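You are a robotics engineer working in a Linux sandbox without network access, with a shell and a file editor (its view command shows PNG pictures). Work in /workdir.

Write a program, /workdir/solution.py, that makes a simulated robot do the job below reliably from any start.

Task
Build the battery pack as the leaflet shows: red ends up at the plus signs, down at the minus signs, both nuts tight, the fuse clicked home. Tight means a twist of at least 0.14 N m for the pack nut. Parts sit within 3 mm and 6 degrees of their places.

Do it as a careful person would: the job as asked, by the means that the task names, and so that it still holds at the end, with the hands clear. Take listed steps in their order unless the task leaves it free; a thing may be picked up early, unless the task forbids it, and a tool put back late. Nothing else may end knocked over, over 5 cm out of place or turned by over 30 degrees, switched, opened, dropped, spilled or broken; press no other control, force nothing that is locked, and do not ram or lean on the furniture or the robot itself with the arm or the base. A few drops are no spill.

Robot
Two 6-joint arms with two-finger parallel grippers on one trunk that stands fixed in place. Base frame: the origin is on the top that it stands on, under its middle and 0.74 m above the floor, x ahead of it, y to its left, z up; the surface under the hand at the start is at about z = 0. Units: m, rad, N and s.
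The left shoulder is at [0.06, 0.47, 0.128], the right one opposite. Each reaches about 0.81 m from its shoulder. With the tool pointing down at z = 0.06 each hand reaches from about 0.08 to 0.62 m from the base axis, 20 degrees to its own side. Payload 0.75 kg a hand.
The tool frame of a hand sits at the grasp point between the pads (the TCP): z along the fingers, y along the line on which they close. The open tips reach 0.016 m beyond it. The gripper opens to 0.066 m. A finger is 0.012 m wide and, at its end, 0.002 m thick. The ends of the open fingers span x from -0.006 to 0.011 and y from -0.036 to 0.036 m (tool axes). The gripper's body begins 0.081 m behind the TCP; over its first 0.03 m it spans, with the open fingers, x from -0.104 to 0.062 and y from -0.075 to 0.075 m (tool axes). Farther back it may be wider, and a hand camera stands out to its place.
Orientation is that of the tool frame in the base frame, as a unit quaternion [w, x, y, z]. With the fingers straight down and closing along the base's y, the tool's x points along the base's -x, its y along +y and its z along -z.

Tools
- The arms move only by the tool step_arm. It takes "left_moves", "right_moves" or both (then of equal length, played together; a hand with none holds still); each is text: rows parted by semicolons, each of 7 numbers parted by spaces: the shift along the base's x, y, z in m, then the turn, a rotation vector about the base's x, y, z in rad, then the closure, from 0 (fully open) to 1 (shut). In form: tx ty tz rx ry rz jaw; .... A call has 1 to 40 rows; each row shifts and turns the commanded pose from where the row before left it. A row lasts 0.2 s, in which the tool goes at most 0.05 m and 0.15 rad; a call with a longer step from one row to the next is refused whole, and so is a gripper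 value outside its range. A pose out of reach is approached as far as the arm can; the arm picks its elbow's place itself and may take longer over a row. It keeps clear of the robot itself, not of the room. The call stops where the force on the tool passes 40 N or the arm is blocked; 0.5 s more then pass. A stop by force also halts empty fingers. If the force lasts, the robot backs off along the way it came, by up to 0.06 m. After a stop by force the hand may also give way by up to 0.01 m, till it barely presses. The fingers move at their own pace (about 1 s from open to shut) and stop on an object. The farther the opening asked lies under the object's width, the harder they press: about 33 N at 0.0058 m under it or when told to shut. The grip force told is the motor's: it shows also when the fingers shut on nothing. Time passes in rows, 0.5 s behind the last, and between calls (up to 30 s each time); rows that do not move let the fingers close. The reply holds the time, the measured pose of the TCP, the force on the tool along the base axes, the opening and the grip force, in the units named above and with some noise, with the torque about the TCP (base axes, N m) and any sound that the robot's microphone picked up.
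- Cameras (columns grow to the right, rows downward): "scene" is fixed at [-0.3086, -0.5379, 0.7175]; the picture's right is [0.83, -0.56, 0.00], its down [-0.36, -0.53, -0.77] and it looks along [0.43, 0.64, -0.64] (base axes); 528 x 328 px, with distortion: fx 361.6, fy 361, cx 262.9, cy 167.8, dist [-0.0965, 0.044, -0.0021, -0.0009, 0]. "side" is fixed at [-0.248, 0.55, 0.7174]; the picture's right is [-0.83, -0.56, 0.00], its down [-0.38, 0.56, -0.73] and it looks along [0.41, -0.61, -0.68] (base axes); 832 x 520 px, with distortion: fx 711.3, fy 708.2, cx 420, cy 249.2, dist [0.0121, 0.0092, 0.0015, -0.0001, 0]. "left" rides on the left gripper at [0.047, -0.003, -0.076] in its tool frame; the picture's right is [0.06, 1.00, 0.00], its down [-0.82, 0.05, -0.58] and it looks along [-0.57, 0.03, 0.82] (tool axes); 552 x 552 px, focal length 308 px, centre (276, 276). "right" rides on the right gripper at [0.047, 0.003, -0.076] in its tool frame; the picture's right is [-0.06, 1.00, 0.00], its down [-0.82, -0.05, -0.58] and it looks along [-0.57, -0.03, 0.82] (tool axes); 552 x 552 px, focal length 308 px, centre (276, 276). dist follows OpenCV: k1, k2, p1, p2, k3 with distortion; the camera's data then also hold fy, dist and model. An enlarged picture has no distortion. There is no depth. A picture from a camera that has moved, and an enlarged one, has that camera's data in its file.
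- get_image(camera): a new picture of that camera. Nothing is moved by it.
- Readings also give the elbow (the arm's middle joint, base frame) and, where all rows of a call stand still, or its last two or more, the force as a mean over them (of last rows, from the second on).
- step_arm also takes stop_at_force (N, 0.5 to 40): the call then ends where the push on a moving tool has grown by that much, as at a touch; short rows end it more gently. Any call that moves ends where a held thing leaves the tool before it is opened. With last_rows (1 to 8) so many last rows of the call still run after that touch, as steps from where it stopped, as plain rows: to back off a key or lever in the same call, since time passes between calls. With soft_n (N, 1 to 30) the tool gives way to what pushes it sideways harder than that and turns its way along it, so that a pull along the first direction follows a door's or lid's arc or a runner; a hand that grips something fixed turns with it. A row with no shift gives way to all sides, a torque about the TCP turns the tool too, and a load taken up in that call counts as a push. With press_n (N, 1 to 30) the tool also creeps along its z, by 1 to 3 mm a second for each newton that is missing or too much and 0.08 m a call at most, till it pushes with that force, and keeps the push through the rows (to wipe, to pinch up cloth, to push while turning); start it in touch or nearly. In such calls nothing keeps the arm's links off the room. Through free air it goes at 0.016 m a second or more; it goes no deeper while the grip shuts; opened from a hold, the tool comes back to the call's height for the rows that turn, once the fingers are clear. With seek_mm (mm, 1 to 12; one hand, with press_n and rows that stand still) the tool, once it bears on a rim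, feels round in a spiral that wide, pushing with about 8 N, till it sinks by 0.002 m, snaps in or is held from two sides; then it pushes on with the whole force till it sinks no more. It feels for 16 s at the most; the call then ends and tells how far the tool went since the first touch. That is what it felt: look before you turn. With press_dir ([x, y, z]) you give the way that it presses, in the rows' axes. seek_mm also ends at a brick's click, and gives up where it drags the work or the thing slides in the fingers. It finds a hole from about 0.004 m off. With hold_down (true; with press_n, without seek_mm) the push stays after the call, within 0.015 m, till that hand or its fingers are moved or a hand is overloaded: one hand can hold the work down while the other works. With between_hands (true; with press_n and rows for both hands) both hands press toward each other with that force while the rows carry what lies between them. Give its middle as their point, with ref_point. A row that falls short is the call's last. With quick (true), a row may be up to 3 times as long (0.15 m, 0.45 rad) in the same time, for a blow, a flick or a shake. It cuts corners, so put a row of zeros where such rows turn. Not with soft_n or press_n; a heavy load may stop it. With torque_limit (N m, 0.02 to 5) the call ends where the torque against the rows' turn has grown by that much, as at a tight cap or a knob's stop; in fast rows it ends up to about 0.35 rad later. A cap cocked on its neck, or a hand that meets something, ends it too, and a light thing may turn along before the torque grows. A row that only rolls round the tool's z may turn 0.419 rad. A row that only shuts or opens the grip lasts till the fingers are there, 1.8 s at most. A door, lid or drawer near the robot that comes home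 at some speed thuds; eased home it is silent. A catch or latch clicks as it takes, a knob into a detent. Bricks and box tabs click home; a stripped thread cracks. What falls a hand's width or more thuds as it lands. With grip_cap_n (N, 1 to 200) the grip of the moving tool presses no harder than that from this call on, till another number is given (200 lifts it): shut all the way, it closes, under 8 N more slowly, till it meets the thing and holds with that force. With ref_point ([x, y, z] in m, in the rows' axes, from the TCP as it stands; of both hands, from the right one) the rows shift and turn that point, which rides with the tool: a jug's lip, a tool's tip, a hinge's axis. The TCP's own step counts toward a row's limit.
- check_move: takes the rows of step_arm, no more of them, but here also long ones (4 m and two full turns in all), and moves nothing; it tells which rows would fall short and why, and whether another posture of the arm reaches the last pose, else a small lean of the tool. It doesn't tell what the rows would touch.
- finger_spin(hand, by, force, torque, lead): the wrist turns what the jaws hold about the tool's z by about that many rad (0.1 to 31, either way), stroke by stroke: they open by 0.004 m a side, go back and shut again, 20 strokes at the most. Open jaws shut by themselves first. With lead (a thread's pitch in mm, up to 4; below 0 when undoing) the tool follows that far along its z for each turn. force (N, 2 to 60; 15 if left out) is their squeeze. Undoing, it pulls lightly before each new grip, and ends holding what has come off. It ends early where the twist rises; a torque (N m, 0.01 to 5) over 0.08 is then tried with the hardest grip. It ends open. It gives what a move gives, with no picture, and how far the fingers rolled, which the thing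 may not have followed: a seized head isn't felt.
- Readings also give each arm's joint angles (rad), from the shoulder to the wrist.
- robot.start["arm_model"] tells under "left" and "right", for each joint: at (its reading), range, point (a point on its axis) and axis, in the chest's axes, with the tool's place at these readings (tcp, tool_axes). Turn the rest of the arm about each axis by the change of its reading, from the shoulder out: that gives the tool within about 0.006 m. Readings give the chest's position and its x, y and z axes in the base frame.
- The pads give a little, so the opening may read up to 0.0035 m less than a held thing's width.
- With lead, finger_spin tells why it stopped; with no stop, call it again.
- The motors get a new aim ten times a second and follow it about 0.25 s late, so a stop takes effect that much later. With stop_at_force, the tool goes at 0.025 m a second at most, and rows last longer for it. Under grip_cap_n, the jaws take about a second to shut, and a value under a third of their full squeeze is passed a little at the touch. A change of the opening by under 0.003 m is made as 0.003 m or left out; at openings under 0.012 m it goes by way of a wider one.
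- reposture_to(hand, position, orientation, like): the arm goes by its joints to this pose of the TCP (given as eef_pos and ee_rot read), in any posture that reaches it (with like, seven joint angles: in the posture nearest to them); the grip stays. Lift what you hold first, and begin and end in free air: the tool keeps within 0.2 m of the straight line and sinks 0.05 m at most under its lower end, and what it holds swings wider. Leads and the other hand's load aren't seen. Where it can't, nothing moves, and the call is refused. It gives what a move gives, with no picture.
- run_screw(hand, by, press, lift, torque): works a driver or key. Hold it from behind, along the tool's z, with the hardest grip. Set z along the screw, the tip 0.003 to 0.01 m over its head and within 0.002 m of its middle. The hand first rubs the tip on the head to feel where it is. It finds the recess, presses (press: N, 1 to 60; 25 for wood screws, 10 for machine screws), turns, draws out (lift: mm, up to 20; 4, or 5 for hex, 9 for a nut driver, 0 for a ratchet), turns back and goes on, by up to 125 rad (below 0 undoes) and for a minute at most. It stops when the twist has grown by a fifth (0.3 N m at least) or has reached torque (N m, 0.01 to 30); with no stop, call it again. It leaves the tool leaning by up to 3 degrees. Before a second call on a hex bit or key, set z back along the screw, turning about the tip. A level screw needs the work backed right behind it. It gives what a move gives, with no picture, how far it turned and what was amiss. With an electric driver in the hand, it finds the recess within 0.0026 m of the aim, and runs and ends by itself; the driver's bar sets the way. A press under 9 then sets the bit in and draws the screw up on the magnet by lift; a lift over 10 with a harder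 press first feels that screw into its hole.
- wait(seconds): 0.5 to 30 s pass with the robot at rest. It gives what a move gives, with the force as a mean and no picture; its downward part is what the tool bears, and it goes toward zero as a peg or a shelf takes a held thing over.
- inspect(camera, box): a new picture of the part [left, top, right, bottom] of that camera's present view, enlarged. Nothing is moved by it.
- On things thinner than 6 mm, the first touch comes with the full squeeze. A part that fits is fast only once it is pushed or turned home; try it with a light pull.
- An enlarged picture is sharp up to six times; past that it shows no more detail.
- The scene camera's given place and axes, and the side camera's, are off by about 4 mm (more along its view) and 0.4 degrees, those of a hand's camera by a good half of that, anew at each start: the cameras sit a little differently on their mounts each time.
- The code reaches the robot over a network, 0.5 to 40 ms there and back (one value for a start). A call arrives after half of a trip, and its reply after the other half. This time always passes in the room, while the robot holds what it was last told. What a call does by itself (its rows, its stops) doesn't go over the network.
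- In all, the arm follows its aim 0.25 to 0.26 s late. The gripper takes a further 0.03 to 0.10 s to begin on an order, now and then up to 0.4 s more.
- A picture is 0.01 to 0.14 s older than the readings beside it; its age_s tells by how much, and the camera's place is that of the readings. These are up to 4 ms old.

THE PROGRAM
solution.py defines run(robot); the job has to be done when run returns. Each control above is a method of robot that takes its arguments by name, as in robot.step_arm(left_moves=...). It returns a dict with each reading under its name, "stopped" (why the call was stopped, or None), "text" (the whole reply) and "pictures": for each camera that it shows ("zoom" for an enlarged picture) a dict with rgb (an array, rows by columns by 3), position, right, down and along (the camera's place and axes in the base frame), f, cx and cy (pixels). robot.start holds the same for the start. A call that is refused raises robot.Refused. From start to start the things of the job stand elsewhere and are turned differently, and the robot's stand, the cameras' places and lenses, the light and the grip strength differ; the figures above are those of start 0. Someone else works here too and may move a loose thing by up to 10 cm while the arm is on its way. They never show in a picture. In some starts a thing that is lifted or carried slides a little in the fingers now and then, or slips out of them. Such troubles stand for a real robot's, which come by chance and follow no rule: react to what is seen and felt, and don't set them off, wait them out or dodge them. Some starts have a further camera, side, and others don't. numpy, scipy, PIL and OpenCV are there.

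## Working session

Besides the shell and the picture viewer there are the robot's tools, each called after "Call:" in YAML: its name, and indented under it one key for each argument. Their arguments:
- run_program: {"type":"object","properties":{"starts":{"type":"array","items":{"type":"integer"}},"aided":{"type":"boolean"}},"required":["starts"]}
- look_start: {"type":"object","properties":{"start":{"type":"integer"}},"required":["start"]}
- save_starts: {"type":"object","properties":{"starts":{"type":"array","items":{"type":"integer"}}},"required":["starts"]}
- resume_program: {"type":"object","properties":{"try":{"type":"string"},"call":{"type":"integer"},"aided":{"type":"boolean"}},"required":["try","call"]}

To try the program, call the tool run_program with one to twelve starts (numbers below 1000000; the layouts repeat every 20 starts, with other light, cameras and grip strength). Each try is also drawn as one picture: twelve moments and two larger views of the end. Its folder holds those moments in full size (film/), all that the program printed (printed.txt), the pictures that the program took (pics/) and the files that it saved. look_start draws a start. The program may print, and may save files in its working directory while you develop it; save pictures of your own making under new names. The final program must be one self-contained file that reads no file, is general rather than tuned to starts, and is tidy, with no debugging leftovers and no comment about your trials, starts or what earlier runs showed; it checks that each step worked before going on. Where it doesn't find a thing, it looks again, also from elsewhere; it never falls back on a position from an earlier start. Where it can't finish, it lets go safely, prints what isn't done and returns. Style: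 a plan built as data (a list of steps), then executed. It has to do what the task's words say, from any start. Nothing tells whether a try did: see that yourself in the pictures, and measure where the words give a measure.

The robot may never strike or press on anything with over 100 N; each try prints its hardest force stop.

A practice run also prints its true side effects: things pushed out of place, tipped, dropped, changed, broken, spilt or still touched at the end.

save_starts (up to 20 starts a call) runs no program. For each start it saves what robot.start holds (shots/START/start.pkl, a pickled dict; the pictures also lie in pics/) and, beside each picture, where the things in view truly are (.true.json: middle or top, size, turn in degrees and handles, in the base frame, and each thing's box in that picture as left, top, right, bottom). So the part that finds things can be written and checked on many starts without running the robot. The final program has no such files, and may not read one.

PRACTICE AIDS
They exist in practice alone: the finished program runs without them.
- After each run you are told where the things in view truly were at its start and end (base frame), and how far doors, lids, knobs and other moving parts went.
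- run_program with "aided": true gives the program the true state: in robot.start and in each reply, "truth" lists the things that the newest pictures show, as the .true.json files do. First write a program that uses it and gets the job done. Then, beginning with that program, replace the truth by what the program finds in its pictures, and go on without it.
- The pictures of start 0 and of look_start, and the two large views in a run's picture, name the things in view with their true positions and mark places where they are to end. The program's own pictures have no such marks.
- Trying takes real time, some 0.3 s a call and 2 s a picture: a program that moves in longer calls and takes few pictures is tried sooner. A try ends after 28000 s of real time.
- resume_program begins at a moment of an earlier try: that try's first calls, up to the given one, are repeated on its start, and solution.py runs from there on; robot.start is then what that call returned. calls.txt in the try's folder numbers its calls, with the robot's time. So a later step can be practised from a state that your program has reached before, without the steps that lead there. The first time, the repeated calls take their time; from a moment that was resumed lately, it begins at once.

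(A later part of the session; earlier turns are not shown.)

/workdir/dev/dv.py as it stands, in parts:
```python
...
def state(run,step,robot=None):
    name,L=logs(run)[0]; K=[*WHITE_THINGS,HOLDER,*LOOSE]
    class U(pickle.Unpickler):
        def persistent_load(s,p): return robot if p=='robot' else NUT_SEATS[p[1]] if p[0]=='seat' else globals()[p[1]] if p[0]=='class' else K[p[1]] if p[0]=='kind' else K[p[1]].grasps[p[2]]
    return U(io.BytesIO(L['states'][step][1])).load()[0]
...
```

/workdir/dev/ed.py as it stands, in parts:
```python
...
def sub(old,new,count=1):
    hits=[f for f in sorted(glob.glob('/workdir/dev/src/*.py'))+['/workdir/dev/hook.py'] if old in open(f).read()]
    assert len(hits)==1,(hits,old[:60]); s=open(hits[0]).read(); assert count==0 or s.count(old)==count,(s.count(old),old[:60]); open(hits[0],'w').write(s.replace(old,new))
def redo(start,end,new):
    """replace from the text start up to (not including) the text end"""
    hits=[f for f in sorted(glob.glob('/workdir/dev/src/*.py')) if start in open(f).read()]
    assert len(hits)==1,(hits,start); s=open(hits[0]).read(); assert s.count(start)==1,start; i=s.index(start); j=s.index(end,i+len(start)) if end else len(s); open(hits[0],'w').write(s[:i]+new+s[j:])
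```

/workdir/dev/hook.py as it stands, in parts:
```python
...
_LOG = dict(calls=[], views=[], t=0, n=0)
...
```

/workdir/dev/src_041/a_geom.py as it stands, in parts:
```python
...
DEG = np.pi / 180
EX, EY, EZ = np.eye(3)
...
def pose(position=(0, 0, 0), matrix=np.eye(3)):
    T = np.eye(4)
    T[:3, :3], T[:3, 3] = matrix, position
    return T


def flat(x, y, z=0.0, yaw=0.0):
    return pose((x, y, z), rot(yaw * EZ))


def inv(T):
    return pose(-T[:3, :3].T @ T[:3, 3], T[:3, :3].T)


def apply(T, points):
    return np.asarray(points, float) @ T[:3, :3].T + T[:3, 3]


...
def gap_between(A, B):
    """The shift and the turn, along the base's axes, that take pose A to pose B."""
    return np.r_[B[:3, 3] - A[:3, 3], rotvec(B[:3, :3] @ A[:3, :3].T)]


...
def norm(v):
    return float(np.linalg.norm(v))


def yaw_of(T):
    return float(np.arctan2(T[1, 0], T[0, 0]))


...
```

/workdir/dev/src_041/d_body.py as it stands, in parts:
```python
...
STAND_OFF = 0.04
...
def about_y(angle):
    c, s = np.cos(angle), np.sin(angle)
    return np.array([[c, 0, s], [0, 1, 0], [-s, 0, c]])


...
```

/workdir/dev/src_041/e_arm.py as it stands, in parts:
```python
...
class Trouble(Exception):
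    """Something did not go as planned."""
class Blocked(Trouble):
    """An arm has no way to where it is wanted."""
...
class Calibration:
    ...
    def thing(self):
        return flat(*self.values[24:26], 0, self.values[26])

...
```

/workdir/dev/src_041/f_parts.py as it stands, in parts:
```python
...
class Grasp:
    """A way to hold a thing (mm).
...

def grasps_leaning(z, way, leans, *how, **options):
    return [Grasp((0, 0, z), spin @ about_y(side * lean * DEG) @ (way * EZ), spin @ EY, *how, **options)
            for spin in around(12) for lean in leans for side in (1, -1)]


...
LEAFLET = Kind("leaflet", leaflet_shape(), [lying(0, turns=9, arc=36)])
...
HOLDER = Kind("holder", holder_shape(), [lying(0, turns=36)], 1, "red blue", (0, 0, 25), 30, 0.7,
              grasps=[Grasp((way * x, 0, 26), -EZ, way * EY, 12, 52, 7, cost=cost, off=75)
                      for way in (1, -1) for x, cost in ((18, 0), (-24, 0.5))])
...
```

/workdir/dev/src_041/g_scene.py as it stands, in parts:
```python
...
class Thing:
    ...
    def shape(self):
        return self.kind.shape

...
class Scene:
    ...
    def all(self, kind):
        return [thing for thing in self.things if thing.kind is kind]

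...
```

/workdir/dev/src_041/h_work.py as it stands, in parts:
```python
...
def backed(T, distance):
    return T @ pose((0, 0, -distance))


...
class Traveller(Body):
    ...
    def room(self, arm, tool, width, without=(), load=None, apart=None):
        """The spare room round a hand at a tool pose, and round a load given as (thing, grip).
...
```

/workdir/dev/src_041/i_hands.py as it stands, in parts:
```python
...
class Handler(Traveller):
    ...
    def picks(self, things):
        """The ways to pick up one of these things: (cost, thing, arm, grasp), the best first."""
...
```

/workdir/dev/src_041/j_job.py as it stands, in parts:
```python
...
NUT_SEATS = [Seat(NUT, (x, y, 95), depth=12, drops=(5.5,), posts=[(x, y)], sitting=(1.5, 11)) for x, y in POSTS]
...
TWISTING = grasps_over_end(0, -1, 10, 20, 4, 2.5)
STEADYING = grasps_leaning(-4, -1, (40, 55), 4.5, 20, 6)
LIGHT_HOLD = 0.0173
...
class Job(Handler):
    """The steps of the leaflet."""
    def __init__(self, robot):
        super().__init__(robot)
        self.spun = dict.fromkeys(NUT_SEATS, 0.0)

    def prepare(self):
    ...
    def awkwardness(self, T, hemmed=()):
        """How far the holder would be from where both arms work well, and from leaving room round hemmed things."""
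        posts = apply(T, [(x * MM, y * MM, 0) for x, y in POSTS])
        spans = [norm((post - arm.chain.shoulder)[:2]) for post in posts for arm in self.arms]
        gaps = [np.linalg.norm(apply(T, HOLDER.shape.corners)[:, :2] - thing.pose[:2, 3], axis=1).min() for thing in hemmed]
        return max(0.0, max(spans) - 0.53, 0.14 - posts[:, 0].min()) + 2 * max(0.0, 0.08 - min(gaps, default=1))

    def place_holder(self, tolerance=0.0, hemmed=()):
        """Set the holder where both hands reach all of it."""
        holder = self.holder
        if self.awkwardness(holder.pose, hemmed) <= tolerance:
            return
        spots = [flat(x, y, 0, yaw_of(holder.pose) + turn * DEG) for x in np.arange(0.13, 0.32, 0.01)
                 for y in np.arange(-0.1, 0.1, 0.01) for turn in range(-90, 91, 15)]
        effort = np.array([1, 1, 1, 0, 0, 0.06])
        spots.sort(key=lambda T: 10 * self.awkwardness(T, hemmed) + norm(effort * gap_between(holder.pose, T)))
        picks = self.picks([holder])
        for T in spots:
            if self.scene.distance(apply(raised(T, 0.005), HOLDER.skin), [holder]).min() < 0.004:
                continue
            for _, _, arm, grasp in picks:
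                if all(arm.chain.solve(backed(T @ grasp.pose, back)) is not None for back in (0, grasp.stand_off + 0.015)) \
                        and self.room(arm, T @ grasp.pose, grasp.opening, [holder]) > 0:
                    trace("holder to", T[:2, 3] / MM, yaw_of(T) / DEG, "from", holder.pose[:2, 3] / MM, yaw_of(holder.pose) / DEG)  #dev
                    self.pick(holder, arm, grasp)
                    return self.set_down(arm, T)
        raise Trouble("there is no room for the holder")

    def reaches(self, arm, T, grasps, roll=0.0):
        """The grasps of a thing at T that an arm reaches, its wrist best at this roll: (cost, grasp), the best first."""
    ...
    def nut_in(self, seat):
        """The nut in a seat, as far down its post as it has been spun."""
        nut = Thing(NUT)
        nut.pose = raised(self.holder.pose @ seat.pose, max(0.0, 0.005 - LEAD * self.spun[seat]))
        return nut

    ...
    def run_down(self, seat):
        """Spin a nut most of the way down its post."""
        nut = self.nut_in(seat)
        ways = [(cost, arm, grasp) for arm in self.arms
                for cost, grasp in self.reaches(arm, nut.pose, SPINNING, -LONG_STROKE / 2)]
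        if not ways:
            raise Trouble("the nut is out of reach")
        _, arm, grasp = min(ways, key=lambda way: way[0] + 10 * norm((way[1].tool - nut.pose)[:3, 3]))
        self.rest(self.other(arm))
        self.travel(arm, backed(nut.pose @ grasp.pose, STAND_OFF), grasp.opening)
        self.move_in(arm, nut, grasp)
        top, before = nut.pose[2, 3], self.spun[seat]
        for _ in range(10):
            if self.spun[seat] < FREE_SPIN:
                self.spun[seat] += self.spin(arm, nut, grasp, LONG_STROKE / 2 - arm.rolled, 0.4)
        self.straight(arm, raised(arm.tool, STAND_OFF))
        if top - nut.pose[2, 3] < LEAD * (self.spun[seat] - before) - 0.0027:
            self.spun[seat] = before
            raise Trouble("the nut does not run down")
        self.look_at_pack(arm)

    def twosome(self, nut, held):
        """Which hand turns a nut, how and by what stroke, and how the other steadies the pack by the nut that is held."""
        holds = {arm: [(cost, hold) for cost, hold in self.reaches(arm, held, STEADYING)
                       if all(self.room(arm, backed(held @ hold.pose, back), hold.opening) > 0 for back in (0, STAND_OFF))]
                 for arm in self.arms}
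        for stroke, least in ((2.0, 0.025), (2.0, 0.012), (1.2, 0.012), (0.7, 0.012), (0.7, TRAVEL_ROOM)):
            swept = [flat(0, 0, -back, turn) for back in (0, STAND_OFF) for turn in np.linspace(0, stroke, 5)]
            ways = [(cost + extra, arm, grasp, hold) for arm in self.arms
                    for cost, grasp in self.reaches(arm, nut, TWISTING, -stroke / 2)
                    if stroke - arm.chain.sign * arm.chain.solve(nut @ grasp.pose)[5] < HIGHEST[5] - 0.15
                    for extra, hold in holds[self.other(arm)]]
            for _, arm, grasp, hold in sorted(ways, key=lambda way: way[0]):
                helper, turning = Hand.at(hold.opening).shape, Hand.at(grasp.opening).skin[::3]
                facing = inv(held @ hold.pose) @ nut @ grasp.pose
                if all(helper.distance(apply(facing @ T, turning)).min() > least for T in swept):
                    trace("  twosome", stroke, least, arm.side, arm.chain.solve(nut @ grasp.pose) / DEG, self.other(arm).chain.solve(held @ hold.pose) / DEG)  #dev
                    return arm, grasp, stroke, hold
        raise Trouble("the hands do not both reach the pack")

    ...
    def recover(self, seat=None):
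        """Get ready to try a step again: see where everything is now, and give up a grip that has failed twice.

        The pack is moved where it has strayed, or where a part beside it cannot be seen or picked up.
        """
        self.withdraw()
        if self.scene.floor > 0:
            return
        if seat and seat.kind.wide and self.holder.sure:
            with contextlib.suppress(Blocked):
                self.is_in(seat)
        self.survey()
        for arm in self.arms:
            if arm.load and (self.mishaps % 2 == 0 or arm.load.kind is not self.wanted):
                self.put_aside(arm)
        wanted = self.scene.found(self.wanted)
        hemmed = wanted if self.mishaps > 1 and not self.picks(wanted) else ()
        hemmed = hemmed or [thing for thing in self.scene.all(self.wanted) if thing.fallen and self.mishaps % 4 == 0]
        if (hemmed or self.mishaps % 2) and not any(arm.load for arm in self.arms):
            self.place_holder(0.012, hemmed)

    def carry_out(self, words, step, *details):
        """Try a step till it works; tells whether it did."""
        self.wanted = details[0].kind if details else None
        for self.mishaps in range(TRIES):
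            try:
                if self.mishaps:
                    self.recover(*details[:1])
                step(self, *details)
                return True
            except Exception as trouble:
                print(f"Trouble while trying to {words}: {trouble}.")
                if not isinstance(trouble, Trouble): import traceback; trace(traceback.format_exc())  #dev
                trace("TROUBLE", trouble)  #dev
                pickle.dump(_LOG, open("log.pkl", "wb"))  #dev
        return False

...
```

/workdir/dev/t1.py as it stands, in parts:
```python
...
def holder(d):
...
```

```bash
cd /workdir/dev; cat t58.py; cat > t109.py <<'E'
from dv import *
import time
def trace(*a): pass
import dv; dv.trace=trace
job=state('041_start400',15); job.mishaps=0
for t in job.scene.things:
    if t.kind is LEAFLET: t.pose=flat(0.345,-0.02,0,-3*DEG); print('leaflet',t.pose[:3,3])
for a in job.arms: print(a.offsets/DEG)
def ok(T):
    job.holder.pose=T; r=''
    for a,b in ((1,0),(0,1)):
        try: r+=str(int(job.twosome(job.nut_in(NUT_SEATS[a]).pose,job.nut_in(NUT_SEATS[b]).pose)[2]))
        except Trouble: r+='X'
    return r
t0=time.time()
T=flat(0.185,-0.018,0,-23*DEG); print(ok(T),job.awkwardness(T),time.time()-t0)
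held=job.nut_in(NUT_SEATS[0]).pose; print(held[:3,3])
for arm in job.arms:
    print(arm.side)
    for cost,hold in job.reaches(arm,held,STEADYING):
        print('  ',round(cost,2),(held@hold.pose)[:3,2],(held@hold.pose)[:3,0],[round(job.room(arm,backed(held@hold.pose,b),hold.opening)*1e3,1) for b in (0,STAND_OFF)])
E
python t109.py; nproc
```

```text
# t58.py RUN : twists with the nuts' angles relative to the holder
import re,sys,glob
for d in sorted(glob.glob('/workdir/runs/'+sys.argv[1]+'*')):
    print(d[14:],end=''); s=open(d+'/trace.txt').read(); s=re.sub(r'\n (?=[ \-\d])',' ',s); T=[]
    for l in s.split('\n'):
        if 'twosome' in l: print('\n  ',' '.join(l.split()[l.split().index('twosome')+1:][:3]),end=': ')
        if '   twist ' in l: T.append(float(l.split(' T ')[1].split()[0]))
        if '] ' in l and (' twists ' in l or (' stroke ' in l and 'stopped' in l)):
            ts=re.findall(r"\('([a-z ]+)', \[(-?\d+), (-?\d+), (-?\d+)\], (-?[\d.]+)",l)
            if len(ts)==3:
                h=float(ts[0][4]); rel=[round((float(t[4])-h+180)%360-180) for t in ts[1:]]
                print((re.search(r'twists \[([^\]]*)\]',l)[1].split()[-1]+f'/{len(T)}' if 'twists' in l else 'stop'),f'h{h:.0f}',*rel,end=' | '); T=[]
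    print()
leaflet [ 0.34 -0.02  0.  ]
[-0.49  0.08 -0.06  0.07  0.89  1.66]
[ 0.42  0.21  0.08 -0.92 -0.4   0.15]
X2 0.0069077661274506985 1.8938114643096924
[0.14 0.   0.1 ]
left
   0.36 [-0.64 -0.08 -0.77] [-0.76 -0.09  0.64] [3.5, 21.7]
   0.39 [ 0.39 -0.51 -0.77] [-0.46  0.61 -0.64] [-0.5, 6.3]
   0.39 [-0.81 -0.1  -0.57] [-0.57 -0.07  0.82] [0.2, 17.4]
   0.41 [-0.25 -0.59 -0.77] [ 0.3   0.71 -0.64] [3.4, 21.9]
   0.43 [-0.51 -0.39 -0.77] [-0.61 -0.46  0.64] [1.5, 21.7]
   0.43 [-0.65 -0.49 -0.57] [-0.46 -0.35  0.82] [0.6, 17.4]
   0.49 [-0.51 -0.39 -0.77] [ 0.61  0.46 -0.64] [1.4, 21.9]
   0.51 [-0.32 -0.75 -0.57] [-0.22 -0.53  0.82] [2.8, 22.1]
   0.52 [-0.25 -0.59 -0.77] [-0.3  -0.71  0.64] [3.5, 21.7]
   0.53 [-0.64 -0.08 -0.77] [ 0.76  0.09 -0.64] [3.4, 21.9]
   0.53 [ 0.49 -0.65 -0.57] [ 0.35 -0.46  0.82] [-7.9, 6.4]
   0.53 [ 0.39 -0.51 -0.77] [ 0.46 -0.61  0.64] [-1.7, 7.7]
   0.59 [-0.81 -0.1  -0.57] [ 0.57  0.07 -0.82] [3.3, 17.2]
   0.61 [-0.65 -0.49 -0.57] [ 0.46  0.35 -0.82] [2.1, 17.2]
   0.65 [-0.32 -0.75 -0.57] [ 0.22  0.53 -0.82] [3.3, 21.6]
   0.66 [ 0.49 -0.65 -0.57] [-0.35  0.46 -0.82] [-6.5, 6.8]
right
   0.4 [-0.59  0.25 -0.77] [-0.71  0.3   0.64] [3.5, 21.7]
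   0.41 [-0.75  0.32 -0.57] [-0.53  0.22  0.82] [-4.4, 17.4]
   0.45 [ 0.51  0.39 -0.77] [-0.61 -0.46 -0.64] [-13.1, -18.7]
   0.46 [-0.39  0.51 -0.77] [ 0.46 -0.61 -0.64] [3.4, 21.9]
   0.47 [-0.08  0.64 -0.77] [ 0.09 -0.76 -0.64] [1.4, 21.9]
   0.47 [-0.49  0.65 -0.57] [-0.35  0.46  0.82] [0.7, 17.4]
   0.48 [-0.39  0.51 -0.77] [-0.46  0.61  0.64] [3.5, 21.7]
   0.48 [ 0.65  0.49 -0.57] [0.46 0.35 0.82] [-26.7, -21.5]
   0.49 [ 0.51  0.39 -0.77] [0.61 0.46 0.64] [-18.4, -19.9]
   0.51 [-0.59  0.25 -0.77] [ 0.71 -0.3  -0.64] [3.4, 21.9]
   0.53 [ 0.25  0.59 -0.77] [-0.3  -0.71 -0.64] [3.4, 21.9]
   0.59 [-0.75  0.32 -0.57] [ 0.53 -0.22 -0.82] [-8.6, 14.1]
   0.62 [-0.49  0.65 -0.57] [ 0.35 -0.46 -0.82] [3.3, 17.2]
   0.63 [ 0.65  0.49 -0.57] [-0.46 -0.35 -0.82] [-26.0, -22.6]
   0.79 [-0.08  0.64 -0.77] [-0.09  0.76  0.64] [1.5, 21.7]
   0.85 [-0.64 -0.08 -0.77] [-0.76 -0.09  0.64] [3.5, 21.7]
   0.91 [ 0.25  0.59 -0.77] [0.3  0.71 0.64] [3.5, 21.7]
   1.01 [-0.64 -0.08 -0.77] [ 0.76  0.09 -0.64] [3.4, 21.9]
   1.17 [-0.1   0.81 -0.57] [-0.07  0.57  0.82] [0.2, 17.4]
   1.34 [-0.1   0.81 -0.57] [ 0.07 -0.57 -0.82] [2.1, 17.2]
   1.98 [-0.81 -0.1  -0.57] [-0.57 -0.07  0.82] [0.2, 17.4]
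   2.09 [-0.81 -0.1  -0.57] [ 0.57  0.07 -0.82] [3.3, 17.2]
2
```

```bash
cd /workdir/dev; cat > t110.py <<'E'
from dv import *
import dv; dv.trace=lambda *a:None
job=state('041_start400',15); job.mishaps=0; lx=float(sys.argv[1])
for t in job.scene.things:
    if t.kind is LEAFLET: t.pose=flat(lx,0,0,0)
def ok(T):
    job.holder.pose=T; r=''
    for a,b in ((1,0),(0,1)):
        try: r+={2.0:'.',1.2:'1',0.7:'7'}[job.twosome(job.nut_in(NUT_SEATS[a]).pose,job.nut_in(NUT_SEATS[b]).pose)[2]]
        except Trouble: r+='X'
    return r
print('leaflet',lx); print('          ',*[f'{yaw:3d}' for yaw in range(-90,90,15)])
for x in np.arange(0.14,lx-0.04,0.02):
    for y in (-0.06,-0.03,0,0.03):
        row=[]
        for yaw in range(-90,90,15):
            T=flat(x,y,0,yaw*DEG); a=job.awkwardness(T)
            row.append('   ' if a>0.02 else ('*' if a<=0 else '+' if a<=0.012 else ' ')+ok(T))
        print(f'{x:.2f} {y:5.2f}',*row,flush=True)
E
(OMP_NUM_THREADS=1 timeout 560 python t110.py 0.285 > o1.txt &  OMP_NUM_THREADS=1 timeout 560 python t110.py 0.345 > o2.txt; wait); cat o1.txt o2.txt
```

```text
leaflet 0.285
           -90 -75 -60 -45 -30 -15   0  15  30  45  60  75
0.14 -0.06                                                
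0.14 -0.03                                                
0.14  0.00 *..  ..                                      ..
0.14  0.03                                                
0.16 -0.06                                                
0.16 -0.03                                      ..        
0.16  0.00 +.. +.. +..  ..                      .. +.. +..
0.16  0.03              ..                                
0.18 -0.06                              ..                
0.18 -0.03                     +7.  .. +.. +..  ..        
0.18  0.00 +.. +.. +.. +.. +.. +X.  1. +X. +.. +.. +.. +..
0.18  0.03              .. +.. +..  .. +7.                
0.20 -0.06                                                
0.20 -0.03                      7. +.7 *.. +..  ..        
0.20  0.00 +..  .. +.. +.. *.. *.. *.7 *.. *.. +.. +..  ..
0.20  0.03              .. +.. *.. +.7  1.                
0.22 -0.06                                                
0.22 -0.03                          .X +.7 +..            
0.22  0.00  ..  ..  ..  .. +.. *.7 *.X *.7 +..  ..  ..  ..
0.22  0.03                 +.. +.7  .X                    
0.24 -0.06                                                
0.24 -0.03                             +.X  .X            
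0.24  0.00                  .7 +.X *.X +.X  .X            
0.24  0.03                  .7 +.X                        
leaflet 0.345
           -90 -75 -60 -45 -30 -15   0  15  30  45  60  75
0.14 -0.06                                                
0.14 -0.03                                                
0.14  0.00 *..  ..                                      ..
0.14  0.03                                                
0.16 -0.06                                                
0.16 -0.03                                      ..        
0.16  0.00 +.. +.. +..  ..                      .. +.. +..
0.16  0.03              ..                                
0.18 -0.06                              ..                
0.18 -0.03                     +7.  .. +.. +..  ..        
0.18  0.00 +.. +.. +.. +.. +.. +X.  1. +X. +.. +.. +.. +..
0.18  0.03              .. +.. +..  .. +7.                
0.20 -0.06                                                
0.20 -0.03                      7. +.. *.. +..  ..        
0.20  0.00 +..  .. +.. +.. *.. *.. *.. *.. *.. +.. +..  ..
0.20  0.03              .. +.. *.. +..  1.                
0.22 -0.06                                                
0.22 -0.03                          .. +.. +..            
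0.22  0.00  ..  ..  ..  .. +.. *.. *.. *.. +..  ..  ..  ..
0.22  0.03                 +.. +..  ..                    
0.24 -0.06                                                
0.24 -0.03                             +..  ..            
0.24  0.00                  .. +.. *.. +..  ..            
0.24  0.03                  .. +..                        
0.26 -0.06                                                
0.26 -0.03                              ..  ..            
0.26  0.00                      .. +.7  ..                
0.26  0.03                  ..  ..                        
0.28 -0.06                                                
0.28 -0.03                                                
0.28  0.00                          .X                    
0.28  0.03                                                
0.30 -0.06                                                
0.30 -0.03                                                
0.30  0.00                                                
0.30  0.03                                                
```

```bash
cd /workdir/dev; cat ed.py; cat > t111.py <<'E'
from dv import *
import dv,time; dv.trace=lambda *a:None
def gl(z, way, leans, *how, spins=12, **options):
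    return [Grasp((0, 0, z), spin @ about_y(side * lean * DEG) @ (way * EZ), spin @ EY, *how, **options)
            for spin in around(spins) for lean in leans for side in (1, -1)]
job=state('041_start400',15); job.mishaps=0; lx=0.285
for t in job.scene.things:
    if t.kind is LEAFLET: t.pose=flat(lx,0,0,0)
def ok(T):
    job.holder.pose=T; r=''
    for a,b in ((1,0),(0,1)):
        try: r+={2.0:'.',1.2:'1',0.7:'7'}[job.twosome(job.nut_in(NUT_SEATS[a]).pose,job.nut_in(NUT_SEATS[b]).pose)[2]]
        except Trouble: r+='X'
    return r
dv.STEADYING=gl(-4,-1,eval(sys.argv[1]),4.5,20,6,spins=int(sys.argv[2]))
print(sys.argv[1:]); yaws=(-23,-15,-8,0,8,15,23); print('          ',*[f'{yaw:3d}' for yaw in yaws]); t0=time.time()
for x in (0.17,0.185,0.2,0.22,0.24):
    for y in (-0.02,0.01):
        print(f'{x:.3f}{y:5.2f}',*[' '+ok(flat(x,y,0,yaw*DEG)) for yaw in yaws],flush=True)
print((time.time()-t0)/140)
E
(OMP_NUM_THREADS=1 timeout 570 python t111.py "(40,55)" 24 > o1.txt &  OMP_NUM_THREADS=1 timeout 570 python t111.py "(40,55,65)" 24 > o2.txt; wait); paste o1.txt o2.txt
```

```text
import glob
def sub(old,new,count=1):
    hits=[f for f in sorted(glob.glob('/workdir/dev/src/*.py'))+['/workdir/dev/hook.py'] if old in open(f).read()]
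    assert len(hits)==1,(hits,old[:60]); s=open(hits[0]).read(); assert count==0 or s.count(old)==count,(s.count(old),old[:60]); open(hits[0],'w').write(s.replace(old,new))
def redo(start,end,new):
    """replace from the text start up to (not including) the text end"""
    hits=[f for f in sorted(glob.glob('/workdir/dev/src/*.py')) if start in open(f).read()]
    assert len(hits)==1,(hits,start); s=open(hits[0]).read(); assert s.count(start)==1,start; i=s.index(start); j=s.index(end,i+len(start)) if end else len(s); open(hits[0],'w').write(s[:i]+new+s[j:])
['(40,55)', '24']	['(40,55,65)', '24']
           -23 -15  -8   0   8  15  23	           -23 -15  -8   0   8  15  23
0.170-0.02  ..  7.  ..  ..  ..  ..  ..	0.170-0.02  ..  ..  ..  ..  ..  ..  ..
0.170 0.01  ..  ..  ..  ..  ..  X.  ..	0.170 0.01  ..  ..  ..  ..  ..  ..  ..
0.185-0.02  ..  ..  1.  ..  ..  ..  ..	0.185-0.02  ..  ..  ..  ..  ..  ..  ..
0.185 0.01  ..  ..  ..  ..  1.  ..  ..	0.185 0.01  ..  ..  ..  ..  ..  ..  ..
0.200-0.02  ..  ..  .7  .7  .7  ..  ..	0.200-0.02  ..  ..  ..  ..  ..  ..  ..
0.200 0.01  ..  ..  .7  .7  .7  ..  ..	0.200 0.01  ..  ..  ..  ..  ..  ..  ..
0.220-0.02  .1  .7  .X  .X  .X  .7  ..	0.220-0.02  ..  .1  .1  .X  ..  ..  ..
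0.220 0.01  .1  .7  .X  .X  .X  .7  ..	0.220 0.01  ..  .1  .1  .X  ..  ..  ..
0.240-0.02  .7  .X  .X  .X  .X  .X  .7	0.240-0.02  .1  .1  .X  .X  .X  ..  .7
0.240 0.01  .7  .X  .X  .X  .X  .X  .7	0.240 0.01  .7  .1  .X  .X  .X  ..  .7
1.3866803339549474	1.3310246791158404
```

```bash
cd /workdir/dev; cat > e33.py <<'E'
from ed import *
sub('''def grasps_leaning(z, way, leans, *how, **options):
    return [Grasp((0, 0, z), spin @ about_y(side * lean * DEG) @ (way * EZ), spin @ EY, *how, **options)
            for spin in around(12) for lean in leans for side in (1, -1)]''',
'''def grasps_leaning(z, way, leans, *how, spins=12, cost=0):
    return [Grasp((0, 0, z), spin @ about_y(side * lean * DEG) @ (way * EZ), spin @ EY, *how, cost=cost)
            for spin in around(spins) for lean in leans for side in (1, -1)]''')
sub("STEADYING = grasps_leaning(-4, -1, (40, 55), 4.5, 20, 6)","STEADYING = grasps_leaning(-4, -1, (40, 55), 4.5, 20, 6, spins=24)")
sub('''        self.spun = dict.fromkeys(NUT_SEATS, 0.0)
''','''        self.spun, self.troubles = dict.fromkeys(NUT_SEATS, 0.0), []
''')
redo('''        gaps = [np.linalg.norm(apply(T, HOLDER.shape.corners)''','''        picks = self.picks([holder])''',
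'''        to_leaflet = -apply(inv(self.scene.all(LEAFLET)[0].pose), posts)[:, 0].max()
        gaps = [np.linalg.norm(apply(T, HOLDER.shape.corners)[:, :2] - thing.pose[:2, 3], axis=1).min() for thing in hemmed]
        astray = max(0.0, max(spans) - 0.53, 0.14 - posts[:, 0].min(), 0.05 - to_leaflet)
        return astray + 2 * max(0.0, 0.08 - min(gaps, default=1))

    def place_holder(self, tolerance=0.0, hemmed=(), elsewhere=False):
        """Set the holder where both hands reach all of it; elsewhere: not as it stands, however well that looks."""
        holder = self.holder
        if not elsewhere and self.awkwardness(holder.pose, hemmed) <= tolerance:
            return

        def effort(T):
            return norm(gap_between(holder.pose, T) * (1, 1, 1, 0, 0, 0.06))

        spots = [flat(x, y, 0, yaw_of(holder.pose) + turn * DEG) for x in np.arange(0.13, 0.32, 0.01)
                 for y in np.arange(-0.1, 0.1, 0.01) for turn in range(-90, 91, 15)]
        spots = [T for T in spots if not elsewhere or effort(T) > 0.03]
        spots.sort(key=lambda T: 10 * self.awkwardness(T, hemmed) + effort(T))
''')
sub('raise Trouble("the nut is out of reach")','raise Blocked("the nut is out of reach")')
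sub('raise Trouble("the hands do not both reach the pack")','raise Blocked("the hands do not both reach the pack")')
sub('''        The pack is moved where it has strayed, or where a part beside it cannot be seen or picked up.
''','''        The pack is moved where it has strayed, where a part beside it cannot be seen or picked up, or where the
        arms have twice found no way.
''')
sub('''        if (hemmed or self.mishaps % 2) and not any(arm.load for arm in self.arms):
            self.place_holder(0.012, hemmed)
''','''        stuck = self.mishaps % 4 == 2 and all(isinstance(trouble, Blocked) for trouble in self.troubles[-2:])
        if (hemmed or stuck or self.mishaps % 2) and not any(arm.load for arm in self.arms):
            self.place_holder(0.012, hemmed, stuck)
''')
sub('''                print(f"Trouble while trying to {words}: {trouble}.")
''','''                print(f"Trouble while trying to {words}: {trouble}.")
                self.troubles.append(trouble)
''')
E
python e33.py && python build.py && cat x_slip.py && OMP_NUM_THREADS=1 timeout 500 python t110.py 0.285
```

```text
2500 lines
# forced slips: each start lets one cell, one nut, the fuse and sometimes the plate or board fall once, soon after the lift
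_pick0 = Handler.pick
def _pick(self, thing, arm, grasp):
    _pick0(self, thing, arm, grasp)
    todo = _LOG.setdefault('todo', None)
    if todo is None:
        rng = np.random.default_rng(int(abs(self.robot.start['left_eef_pos'][0]) * 1e6) + 5)
        todo = _LOG['todo'] = dict(rng=rng, cell=rng.integers(0, 6), nut=rng.integers(0, 2), fuse=0, plate=rng.integers(0, 3), board=rng.integers(0, 3))
    name = str(thing)
    if name in todo:
        todo[name] -= 1
        if todo[name] == -1:
            rng = todo['rng']
            if rng.random() < 0.6:
                T = raised(arm.tool, rng.uniform(0.02, 0.09)); T[:2, 3] += rng.uniform(0, 0.6) * (self.holder.pose - T)[:2, 3]
                with contextlib.suppress(Blocked): self.travel(arm, T)
            trace('FORCED SLIP', name, thing.pose[:3, 3] / MM)
            arm.load = None; self.set_jaw(arm, min(OPENING, grasp.width + 0.012)); arm.load = thing; self.set_jaw(arm, 0)
Handler.pick = _pick
leaflet 0.285
           -90 -75 -60 -45 -30 -15   0  15  30  45  60  75
0.14 -0.06                                                
0.14 -0.03                                                
0.14  0.00 *..  ..                                      ..
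0.14  0.03                                                
0.16 -0.06                                                
0.16 -0.03                                      ..        
0.16  0.00 +.. +.. +..  ..                      .. +.. +..
0.16  0.03              ..                                
0.18 -0.06                              ..                
0.18 -0.03                     +1.  .. +.. +..  ..        
0.18  0.00 +.. +.. +.. +.. +.. +..  1. +.. +.. +.. +.. +..
0.18  0.03              .. +.. +..  .. +1.                
0.20 -0.06                                                
0.20 -0.03                      ..  .7  .. +..  ..        
0.20  0.00 +..  .. +.. +.. +..  ..  .7  .. +.. +.. +..  ..
0.20  0.03              .. +..  ..  .7  ..                
0.22 -0.06                                                
0.22 -0.03                                                
0.22  0.00  ..  ..  ..                              ..  ..
0.22  0.03                                                
0.24 -0.06                                                
0.24 -0.03                                                
0.24  0.00                                                
0.24  0.03                                                
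```

```bash
cd /workdir/dev; cat > x_block.py <<'E'
# forced: two steps of each start are blocked twice, so that the pack gets moved
_carry0 = Job.carry_out
def _carry(self, words, step, *details):
    number = _LOG['k'] = _LOG.get('k', -1) + 1
    if number == 2:
        rng = np.random.default_rng(int(abs(self.robot.start['left_eef_pos'][0]) * 1e6) + 7)
        _LOG['forced'] = [rng.choice([6, 9, 10, 11, 12, 13]), rng.choice([15, 15, 16, 17])]
        if norm(self.holder.pose[:2, 3] - (0.155, -0.018)) < 0.012: _LOG['forced'] = [17]
        trace('FORCED at', _LOG['forced'])
    def forced(self, *d):
        if number in _LOG.get('forced', ()) and self.mishaps < 2: raise Blocked('forced')
        return step(self, *d)
    return _carry0(self, words, forced, *details)
Job.carry_out = _carry
E
python build.py x_block.py
```

```text
2517 lines
```

Call:
run_program:
  starts: [728,600,603,605,606,611,615,617]
  aided: true

```text
start 728: the program ran to its end; ended at 1237 s after 799 calls; force stops 0; side effects: none; picture: runs/044_start728/film.png
truly, at the start (base frame, m): cell holder middle [0.155, -0.018, 0.047], turned -6.0 degrees; pack cell middle [0.187, 0.138, 0.037], turned 140.0 degrees; pack cell middle [0.115, 0.197, 0.037], turned -171.0 degrees; pack cell middle [0.176, 0.197, 0.037], turned 49.0 degrees; pack cell middle [0.212, 0.251, 0.037], turned -85.0 degrees; pack cell middle [0.238, 0.164, 0.037], turned -123.0 degrees; pack cell middle [0.125, 0.265, 0.037], turned -42.0 degrees; contact plate middle [0.25, -0.191, 0.009], turned -75.0 degrees; protection board middle [0.245, -0.18, 0.018], turned 17.0 degrees; blade fuse middle [0.135, -0.272, 0.014], turned -75.0 degrees; pack nut middle [0.109, -0.171, 0.011],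 turned -75.0 degrees; pack nut middle [0.121, -0.219, 0.011], turned -75.0 degrees; battery pack leaflet middle [0.443, -0.023, 0.133], turned -93.0 degrees; cell tray middle [0.181, 0.198, 0.009], turned -85.0 degrees; lid tray middle [0.192, -0.206, 0.008], turned -75.0 degrees
truly, at the end (base frame, m): cell holder middle [0.199, 0.017, 0.047], turned -26.0 degrees; pack cell middle [0.204, 0.028, 0.041], turned 39.0 degrees; pack cell middle [0.193, 0.007, 0.041], turned 69.0 degrees; pack cell middle [0.225, 0.018, 0.041], turned 147.0 degrees; pack cell middle [0.172, 0.017, 0.041], turned -121.0 degrees; pack cell middle [0.182, 0.039, 0.041], turned 140.0 degrees; pack cell middle [0.215, -0.004, 0.041], turned 37.0 degrees; contact plate middle [0.199, 0.018, 0.074], turned 154.0 degrees; protection board middle [0.199, 0.018, 0.085], turned -26.0 degrees; blade fuse middle [0.195, 0.01, 0.094], turned 154.0 degrees; pack nut middle [0.152, 0.04, 0.089], turned -18.0 degrees; pack nut middle [0.246, -0.006, 0.089], turned -30.0 degrees; lid tray middle [0.192, -0.206, 0.008], turned -76.0 degrees; cell tray middle [0.181, 0.199, 0.009], turned -85.0 degrees; battery pack leaflet middle [0.443, -0.023, 0.133], turned -93.0 degrees
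Trouble while trying to put in a cell of the front row: the cell sits badly in the fingers.
Trouble while trying to push in the fuse: forced.
Trouble while trying to push in the fuse: forced.
The pack is built.

start 600: the program ran to its end; ended at 1399 s after 870 calls; force stops 0; side effects: none; picture: runs/044_start600/film.png
truly, at the start (base frame, m): cell holder middle [0.125, 0.017, 0.047], turned -132.0 degrees; pack cell middle [0.144, 0.196, 0.037], turned 167.0 degrees; pack cell middle [0.074, 0.217, 0.037], turned -170.0 degrees; pack cell middle [0.121, 0.298, 0.037], turned -2.0 degrees; pack cell middle [0.146, 0.23, 0.037], turned 6.0 degrees; pack cell middle [0.22, 0.119, 0.033], turned 121.0 degrees; pack cell middle [0.121, 0.111, 0.033], turned -79.0 degrees; contact plate middle [0.201, -0.2, 0.009], turned -92.0 degrees; protection board middle [0.127, -0.27, 0.016], turned 112.0 degrees; blade fuse middle [0.067, -0.246, 0.014], turned -92.0 degrees; pack nut middle [0.097, -0.161, 0.011], turned -79.0 degrees; pack nut middle [0.028, -0.187, 0.009], turned 70.0 degrees; battery pack leaflet middle [0.381, 0.031, 0.133], turned -91.0 degrees; cell tray middle [0.14, 0.225, 0.009], turned -90.0 degrees; lid tray middle [0.141, -0.198, 0.008], turned -92.0 degrees
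truly, at the end (base frame, m): cell holder middle [0.189, 0.005, 0.047], turned -154.0 degrees; pack cell middle [0.173, -0.017, 0.041], turned 57.0 degrees; pack cell middle [0.184, 0.015, 0.041], turned 59.0 degrees; pack cell middle [0.163, 0.005, 0.041], turned 57.0 degrees; pack cell middle [0.206, 0.026, 0.041], turned -120.0 degrees; pack cell middle [0.216, 0.004, 0.041], turned -22.0 degrees; pack cell middle [0.195, -0.007, 0.041], turned -38.0 degrees; contact plate middle [0.189, 0.004, 0.074], turned -154.0 degrees; protection board middle [0.19, 0.004, 0.085], turned -154.0 degrees; blade fuse middle [0.186, 0.012, 0.094], turned 26.0 degrees; pack nut middle [0.236, 0.027, 0.089], turned 141.0 degrees; pack nut middle [0.143, -0.018, 0.089], turned 6.0 degrees; cell tray middle [0.14, 0.226, 0.009], turned -90.0 degrees; lid tray middle [0.138, -0.211, 0.008], turned -94.0 degrees; battery pack leaflet middle [0.381, 0.031, 0.133], turned -91.0 degrees
Trouble while trying to put on the second nut: forced.
Trouble while trying to put on the second nut: forced.
Trouble while trying to tighten the second nut: the holder is not where it was.
Trouble while trying to tighten the first nut: forced.
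Trouble while trying to tighten the first nut: forced.
The pack is built.

start 603: the program ran to its end; ended at 1176 s after 764 calls; force stops 0; side effects: none; picture: runs/044_start603/film.png
truly, at the start (base frame, m): cell holder middle [0.188, -0.011, 0.047], turned 102.0 degrees; pack cell middle [0.126, 0.254, 0.037], turned -4.0 degrees; pack cell middle [0.271, 0.181, 0.037], turned -79.0 degrees; pack cell middle [0.188, 0.244, 0.037], turned -100.0 degrees; pack cell middle [0.232, 0.15, 0.037], turned -26.0 degrees; pack cell middle [0.175, 0.301, 0.033], turned -100.0 degrees; pack cell middle [0.28, 0.252, 0.033], turned 106.0 degrees; contact plate middle [0.25, -0.19, 0.009], turned -90.0 degrees; protection board middle [0.153, -0.157, 0.021], turned -15.0 degrees; blade fuse middle [0.118, -0.24, 0.014], turned -90.0 degrees; pack nut middle [0.106, -0.113, 0.011], turned -166.0 degrees; pack nut middle [0.132, -0.172, 0.011], turned 73.0 degrees; battery pack leaflet middle [0.426, -0.009, 0.133], turned -86.0 degrees; cell tray middle [0.198, 0.208, 0.009], turned -75.0 degrees; lid tray middle [0.19, -0.19, 0.008], turned -90.0 degrees
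truly, at the end (base frame, m): cell holder middle [0.196, -0.008, 0.047], turned 156.0 degrees; pack cell middle [0.201, 0.003, 0.041], turned -96.0 degrees; pack cell middle [0.213, -0.029, 0.041], turned 129.0 degrees; pack cell middle [0.169, -0.009, 0.041], turned -43.0 degrees; pack cell middle [0.191, -0.019, 0.041], turned -111.0 degrees; pack cell middle [0.179, 0.013, 0.041], turned -19.0 degrees; pack cell middle [0.223, -0.007, 0.041], turned -13.0 degrees; contact plate middle [0.196, -0.008, 0.074], turned 155.0 degrees; protection board middle [0.195, -0.009, 0.085], turned 156.0 degrees; blade fuse middle [0.199, 0.0, 0.094], turned 155.0 degrees; pack nut middle [0.149, 0.013, 0.089], turned 112.0 degrees; pack nut middle [0.243, -0.029, 0.089], turned 43.0 degrees; cell tray middle [0.198, 0.208, 0.009], turned -75.0 degrees; lid tray middle [0.19, -0.19, 0.008], turned -90.0 degrees; battery pack leaflet middle [0.426, -0.009, 0.133], turned -86.0 degrees
Trouble while trying to run the first nut down: forced.
Trouble while trying to run the first nut down: forced.
Trouble while trying to tighten the second nut: forced.
Trouble while trying to tighten the second nut: forced.
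The pack is built.

start 605: the program ran to its end; ended at 1294 s after 828 calls; force stops 0; side effects: none; picture: runs/044_start605/film.png
truly, at the start (base frame, m): cell holder middle [0.285, 0.049, 0.047], turned 178.0 degrees; pack cell middle [0.348, 0.159, 0.033], turned 136.0 degrees; pack cell middle [0.29, 0.197, 0.037], turned 92.0 degrees; pack cell middle [0.232, 0.161, 0.033], turned -170.0 degrees; pack cell middle [0.293, 0.298, 0.037], turned -172.0 degrees; pack cell middle [0.278, 0.239, 0.037], turned 55.0 degrees; pack cell middle [0.325, 0.205, 0.037], turned -90.0 degrees; contact plate middle [0.35, -0.14, 0.009], turned -90.0 degrees; protection board middle [0.307, -0.205, 0.017], turned -115.0 degrees; blade fuse middle [0.218, -0.19, 0.014], turned -90.0 degrees; pack nut middle [0.225, -0.063, 0.011], turned -131.0 degrees; pack nut middle [0.202, -0.164, 0.011], turned 173.0 degrees; lid tray middle [0.29, -0.14, 0.008], turned -90.0 degrees; battery pack leaflet middle [0.529, 0.126, 0.133], turned -90.0 degrees; cell tray middle [0.29, 0.255, 0.009], turned -90.0 degrees
truly, at the end (base frame, m): cell holder middle [0.21, 0.009, 0.047], turned 138.0 degrees; pack cell middle [0.22, -0.016, 0.041], turned 92.0 degrees; pack cell middle [0.184, 0.016, 0.041], turned -178.0 degrees; pack cell middle [0.202, 0.0, 0.041], turned 59.0 degrees; pack cell middle [0.2, 0.034, 0.041], turned 22.0 degrees; pack cell middle [0.236, 0.002, 0.041], turned -76.0 degrees; pack cell middle [0.218, 0.018, 0.041], turned -2.0 degrees; contact plate middle [0.21, 0.009, 0.074], turned -42.0 degrees; protection board middle [0.209, 0.009, 0.085], turned 138.0 degrees; blade fuse middle [0.215, 0.015, 0.094], turned 138.0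 degrees; pack nut middle [0.249, -0.026, 0.089], turned 18.0 degrees; pack nut middle [0.171, 0.043, 0.089], turned -74.0 degrees; cell tray middle [0.29, 0.256, 0.009], turned -90.0 degrees; lid tray middle [0.289, -0.144, 0.008], turned -89.0 degrees; battery pack leaflet middle [0.529, 0.126, 0.133], turned -90.0 degrees
Trouble while trying to put in a cell of the back row: the cell slipped out of the fingers.
Trouble while trying to put on the first nut: forced.
Trouble while trying to put on the first nut: forced.
Trouble while trying to tighten the second nut: forced.
Trouble while trying to tighten the second nut: forced.
The pack is built.

start 606: the program ran to its end; ended at 1380 s after 855 calls; force stops 0; side effects: none; picture: runs/044_start606/film.png
truly, at the start (base frame, m): cell holder middle [0.231, 0.053, 0.047], turned -35.0 degrees; pack cell middle [0.205, 0.305, 0.037], turned -90.0 degrees; pack cell middle [0.205, 0.255, 0.037], turned -90.0 degrees; pack cell middle [0.3, 0.255, 0.037], turned 166.0 degrees; pack cell middle [0.304, 0.322, 0.037], turned -29.0 degrees; pack cell middle [0.241, 0.207, 0.037], turned -25.0 degrees; pack cell middle [0.306, 0.209, 0.037], turned -176.0 degrees; contact plate middle [0.3, -0.14, 0.009], turned -90.0 degrees; protection board middle [0.28, -0.227, 0.014], turned -162.0 degrees; blade fuse middle [0.168, -0.19, 0.014], turned -90.0 degrees; pack nut middle [0.188, -0.126, 0.011], turned 78.0 degrees; pack nut middle [0.236, -0.159, 0.011], turned -169.0 degrees; lid tray middle [0.24, -0.14, 0.008], turned -90.0 degrees; battery pack leaflet middle [0.482, 0.123, 0.133], turned -93.0 degrees; cell tray middle [0.24, 0.255, 0.009], turned -90.0 degrees
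truly, at the end (base frame, m): cell holder middle [0.214, 0.021, 0.047], turned -7.0 degrees; pack cell middle [0.212, 0.009, 0.041], turned 155.0 degrees; pack cell middle [0.239, 0.03, 0.041], turned -101.0 degrees; pack cell middle [0.236, 0.006, 0.041], turned -113.0 degrees; pack cell middle [0.189, 0.012, 0.041], turned 41.0 degrees; pack cell middle [0.216, 0.033, 0.041], turned 72.0 degrees; pack cell middle [0.192, 0.036, 0.041], turned -11.0 degrees; contact plate middle [0.214, 0.021, 0.074], turned 173.0 degrees; protection board middle [0.214, 0.022, 0.085], turned -7.0 degrees; blade fuse middle [0.213, 0.013, 0.094], turned -7.0 degrees; pack nut middle [0.162, 0.028, 0.089], turned 15.0 degrees; pack nut middle [0.266, 0.015, 0.089], turned 133.0 degrees; cell tray middle [0.24, 0.255, 0.009], turned -90.0 degrees; lid tray middle [0.241, -0.14, 0.008], turned -90.0 degrees; battery pack leaflet middle [0.482, 0.123, 0.133], turned -93.0 degrees
Trouble while trying to put in a cell of the front row: the cell slipped out of the fingers.
Trouble while trying to put on the first nut: forced.
Trouble while trying to put on the first nut: forced.
Trouble while trying to tighten the first nut: forced.
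Trouble while trying to tighten the first nut: forced.
The pack is built.

start 611: the program ran to its end; ended at 1368 s after 844 calls; force stops 0; side effects: none; picture: runs/044_start611/film.png
truly, at the start (base frame, m): cell holder middle [0.292, -0.016, 0.047], turned 15.0 degrees; pack cell middle [0.381, 0.182, 0.033], turned -5.0 degrees; pack cell middle [0.306, 0.196, 0.037], turned 57.0 degrees; pack cell middle [0.255, 0.105, 0.037], turned -90.0 degrees; pack cell middle [0.223, 0.134, 0.037], turned 95.0 degrees; pack cell middle [0.247, 0.177, 0.037], turned -27.0 degrees; pack cell middle [0.345, 0.227, 0.037], turned -95.0 degrees; contact plate middle [0.341, -0.252, 0.009], turned 90.0 degrees; protection board middle [0.199, -0.158, 0.018], turned -177.0 degrees; blade fuse middle [0.214, -0.276, 0.014], turned -93.0 degrees; pack nut middle [0.219, -0.17, 0.012], turned -93.0 degrees; pack nut middle [0.197, -0.228, 0.011], turned 14.0 degrees; cell tray middle [0.29, 0.155, 0.009], turned -90.0 degrees; lid tray middle [0.289, -0.23, 0.008], turned -93.0 degrees; battery pack leaflet middle [0.527, -0.021, 0.133], turned -92.0 degrees
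truly, at the end (base frame, m): cell holder middle [0.21, -0.012, 0.047], turned 15.0 degrees; pack cell middle [0.19, -0.03, 0.041], turned -172.0 degrees; pack cell middle [0.214, -0.024, 0.041], turned 78.0 degrees; pack cell middle [0.207, 0.0, 0.041], turned 180.0 degrees; pack cell middle [0.184, -0.006, 0.041], turned 128.0 degrees; pack cell middle [0.231, 0.006, 0.041], turned -123.0 degrees; pack cell middle [0.237, -0.017, 0.041], turned 8.0 degrees; contact plate middle [0.211, -0.011, 0.074], turned 15.0 degrees; protection board middle [0.21, -0.012, 0.085], turned 15.0 degrees; blade fuse middle [0.213, -0.02, 0.094], turned 15.0 degrees; pack nut middle [0.261, 0.001, 0.089], turned 7.0 degrees; pack nut middle [0.16, -0.025, 0.089], turned -113.0 degrees; lid tray middle [0.289, -0.231, 0.008], turned -93.0 degrees; cell tray middle [0.29, 0.155, 0.009], turned -90.0 degrees
Trouble while trying to put on the contact plate: forced.
Trouble while trying to put on the contact plate: forced.
Trouble while trying to put on the first nut: the holder is not where it was.
Trouble while trying to put on the second nut: the nut is not where it was.
Trouble while trying to put on the second nut: the holder is not where it was.
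Trouble while trying to tighten the second nut: forced.
Trouble while trying to tighten the second nut: forced.
The pack is built.

start 615: the program ran to its end; ended at 1315 s after 849 calls; force stops 0; side effects: none; picture: runs/044_start615/film.png
truly, at the start (base frame, m): cell holder middle [0.272, 0.021, 0.047], turned 77.0 degrees; pack cell middle [0.259, 0.274, 0.037], turned -38.0 degrees; pack cell middle [0.203, 0.351, 0.033], turned 124.0 degrees; pack cell middle [0.149, 0.265, 0.033], turned -105.0 degrees; pack cell middle [0.303, 0.283, 0.037], turned 104.0 degrees; pack cell middle [0.353, 0.194, 0.009], turned -118.0 degrees; pack cell middle [0.326, 0.35, 0.033], turned -19.0 degrees; contact plate middle [0.299, -0.158, 0.009], turned -92.0 degrees; protection board middle [0.129, -0.1, 0.015], turned 40.0 degrees; blade fuse middle [0.165, -0.203, 0.014], turned -92.0 degrees; pack nut middle [0.167, -0.097, 0.012], turned -93.0 degrees; pack nut middle [0.151, -0.142, 0.011], turned -32.0 degrees; cell tray middle [0.24, 0.255, 0.009], turned -90.0 degrees; battery pack leaflet middle [0.48, -0.005, 0.133], turned -92.0 degrees; lid tray middle [0.239, -0.155, 0.008], turned -92.0 degrees
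truly, at the end (base frame, m): cell holder middle [0.199, 0.008, 0.047], turned -13.0 degrees; pack cell middle [0.201, 0.02, 0.041], turned 173.0 degrees; pack cell middle [0.196, -0.004, 0.041], turned 164.0 degrees; pack cell middle [0.178, 0.025, 0.041], turned 123.0 degrees; pack cell middle [0.225, 0.014, 0.041], turned -57.0 degrees; pack cell middle [0.219, -0.009, 0.041], turned 155.0 degrees; pack cell middle [0.173, 0.002, 0.041], turned -48.0 degrees; contact plate middle [0.199, 0.008, 0.074], turned 167.0 degrees; protection board middle [0.199, 0.008, 0.085], turned -13.0 degrees; blade fuse middle [0.197, 0.0, 0.094], turned -13.0 degrees; pack nut middle [0.148, 0.02, 0.089], turned -93.0 degrees; pack nut middle [0.249, -0.004, 0.089], turned -162.0 degrees; cell tray middle [0.24, 0.255, 0.009], turned -90.0 degrees; lid tray middle [0.238, -0.156, 0.008], turned -92.0 degrees; battery pack leaflet middle [0.48, -0.005, 0.133], turned -92.0 degrees
Trouble while trying to put on the contact plate: forced.
Trouble while trying to put on the contact plate: forced.
Trouble while trying to put on the second nut: the nut is not where it was.
Trouble while trying to push in the fuse: forced.
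Trouble while trying to push in the fuse: forced.
The pack is built.

start 617: the program ran to its end; ended at 1157 s after 765 calls; force stops 0; side effects: none; picture: runs/044_start617/film.png
truly, at the start (base frame, m): cell holder middle [0.213, 0.014, 0.047], turned -18.0 degrees; pack cell middle [0.204, 0.228, 0.037], turned -179.0 degrees; pack cell middle [0.149, 0.292, 0.033], turned 0.0 degrees; pack cell middle [0.18, 0.14, 0.037], turned -162.0 degrees; pack cell middle [0.15, 0.187, 0.033], turned -116.0 degrees; pack cell middle [0.275, 0.205, 0.037], turned -90.0 degrees; pack cell middle [0.327, 0.112, 0.033], turned -164.0 degrees; contact plate middle [0.3, -0.19, 0.009], turned -90.0 degrees; protection board middle [0.258, -0.29, 0.012], turned 23.0 degrees; blade fuse middle [0.168, -0.24, 0.014], turned -90.0 degrees; pack nut middle [0.168, -0.135, 0.011], turned -90.0 degrees; pack nut middle [0.121, -0.189, 0.007], turned 50.0 degrees; lid tray middle [0.24, -0.19, 0.008], turned -90.0 degrees; battery pack leaflet middle [0.485, 0.097, 0.133], turned -87.0 degrees; cell tray middle [0.24, 0.205, 0.009], turned -90.0 degrees
truly, at the end (base frame, m): cell holder middle [0.226, 0.019, 0.047], turned -37.0 degrees; pack cell middle [0.2, 0.024, 0.041], turned 156.0 degrees; pack cell middle [0.238, -0.004, 0.041], turned 66.0 degrees; pack cell middle [0.233, 0.029, 0.041], turned -80.0 degrees; pack cell middle [0.252, 0.015, 0.041], turned -57.0 degrees; pack cell middle [0.219, 0.01, 0.041], turned -66.0 degrees; pack cell middle [0.214, 0.043, 0.041], turned -3.0 degrees; contact plate middle [0.226, 0.019, 0.074], turned 143.0 degrees; protection board middle [0.227, 0.02, 0.085], turned -37.0 degrees; blade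 fuse middle [0.221, 0.012, 0.094], turned -37.0 degrees; pack nut middle [0.267, -0.012, 0.089], turned -163.0 degrees; pack nut middle [0.185, 0.051, 0.089], turned 97.0 degrees; cell tray middle [0.24, 0.205, 0.009], turned -90.0 degrees; lid tray middle [0.24, -0.19, 0.008], turned -90.0 degrees; battery pack leaflet middle [0.491, 0.097, 0.133], turned -85.0 degrees
Trouble while trying to put on the board: forced.
Trouble while trying to put on the board: forced.
Trouble while trying to tighten the second nut: forced.
Trouble while trying to tighten the second nut: forced.
The pack is built.
```

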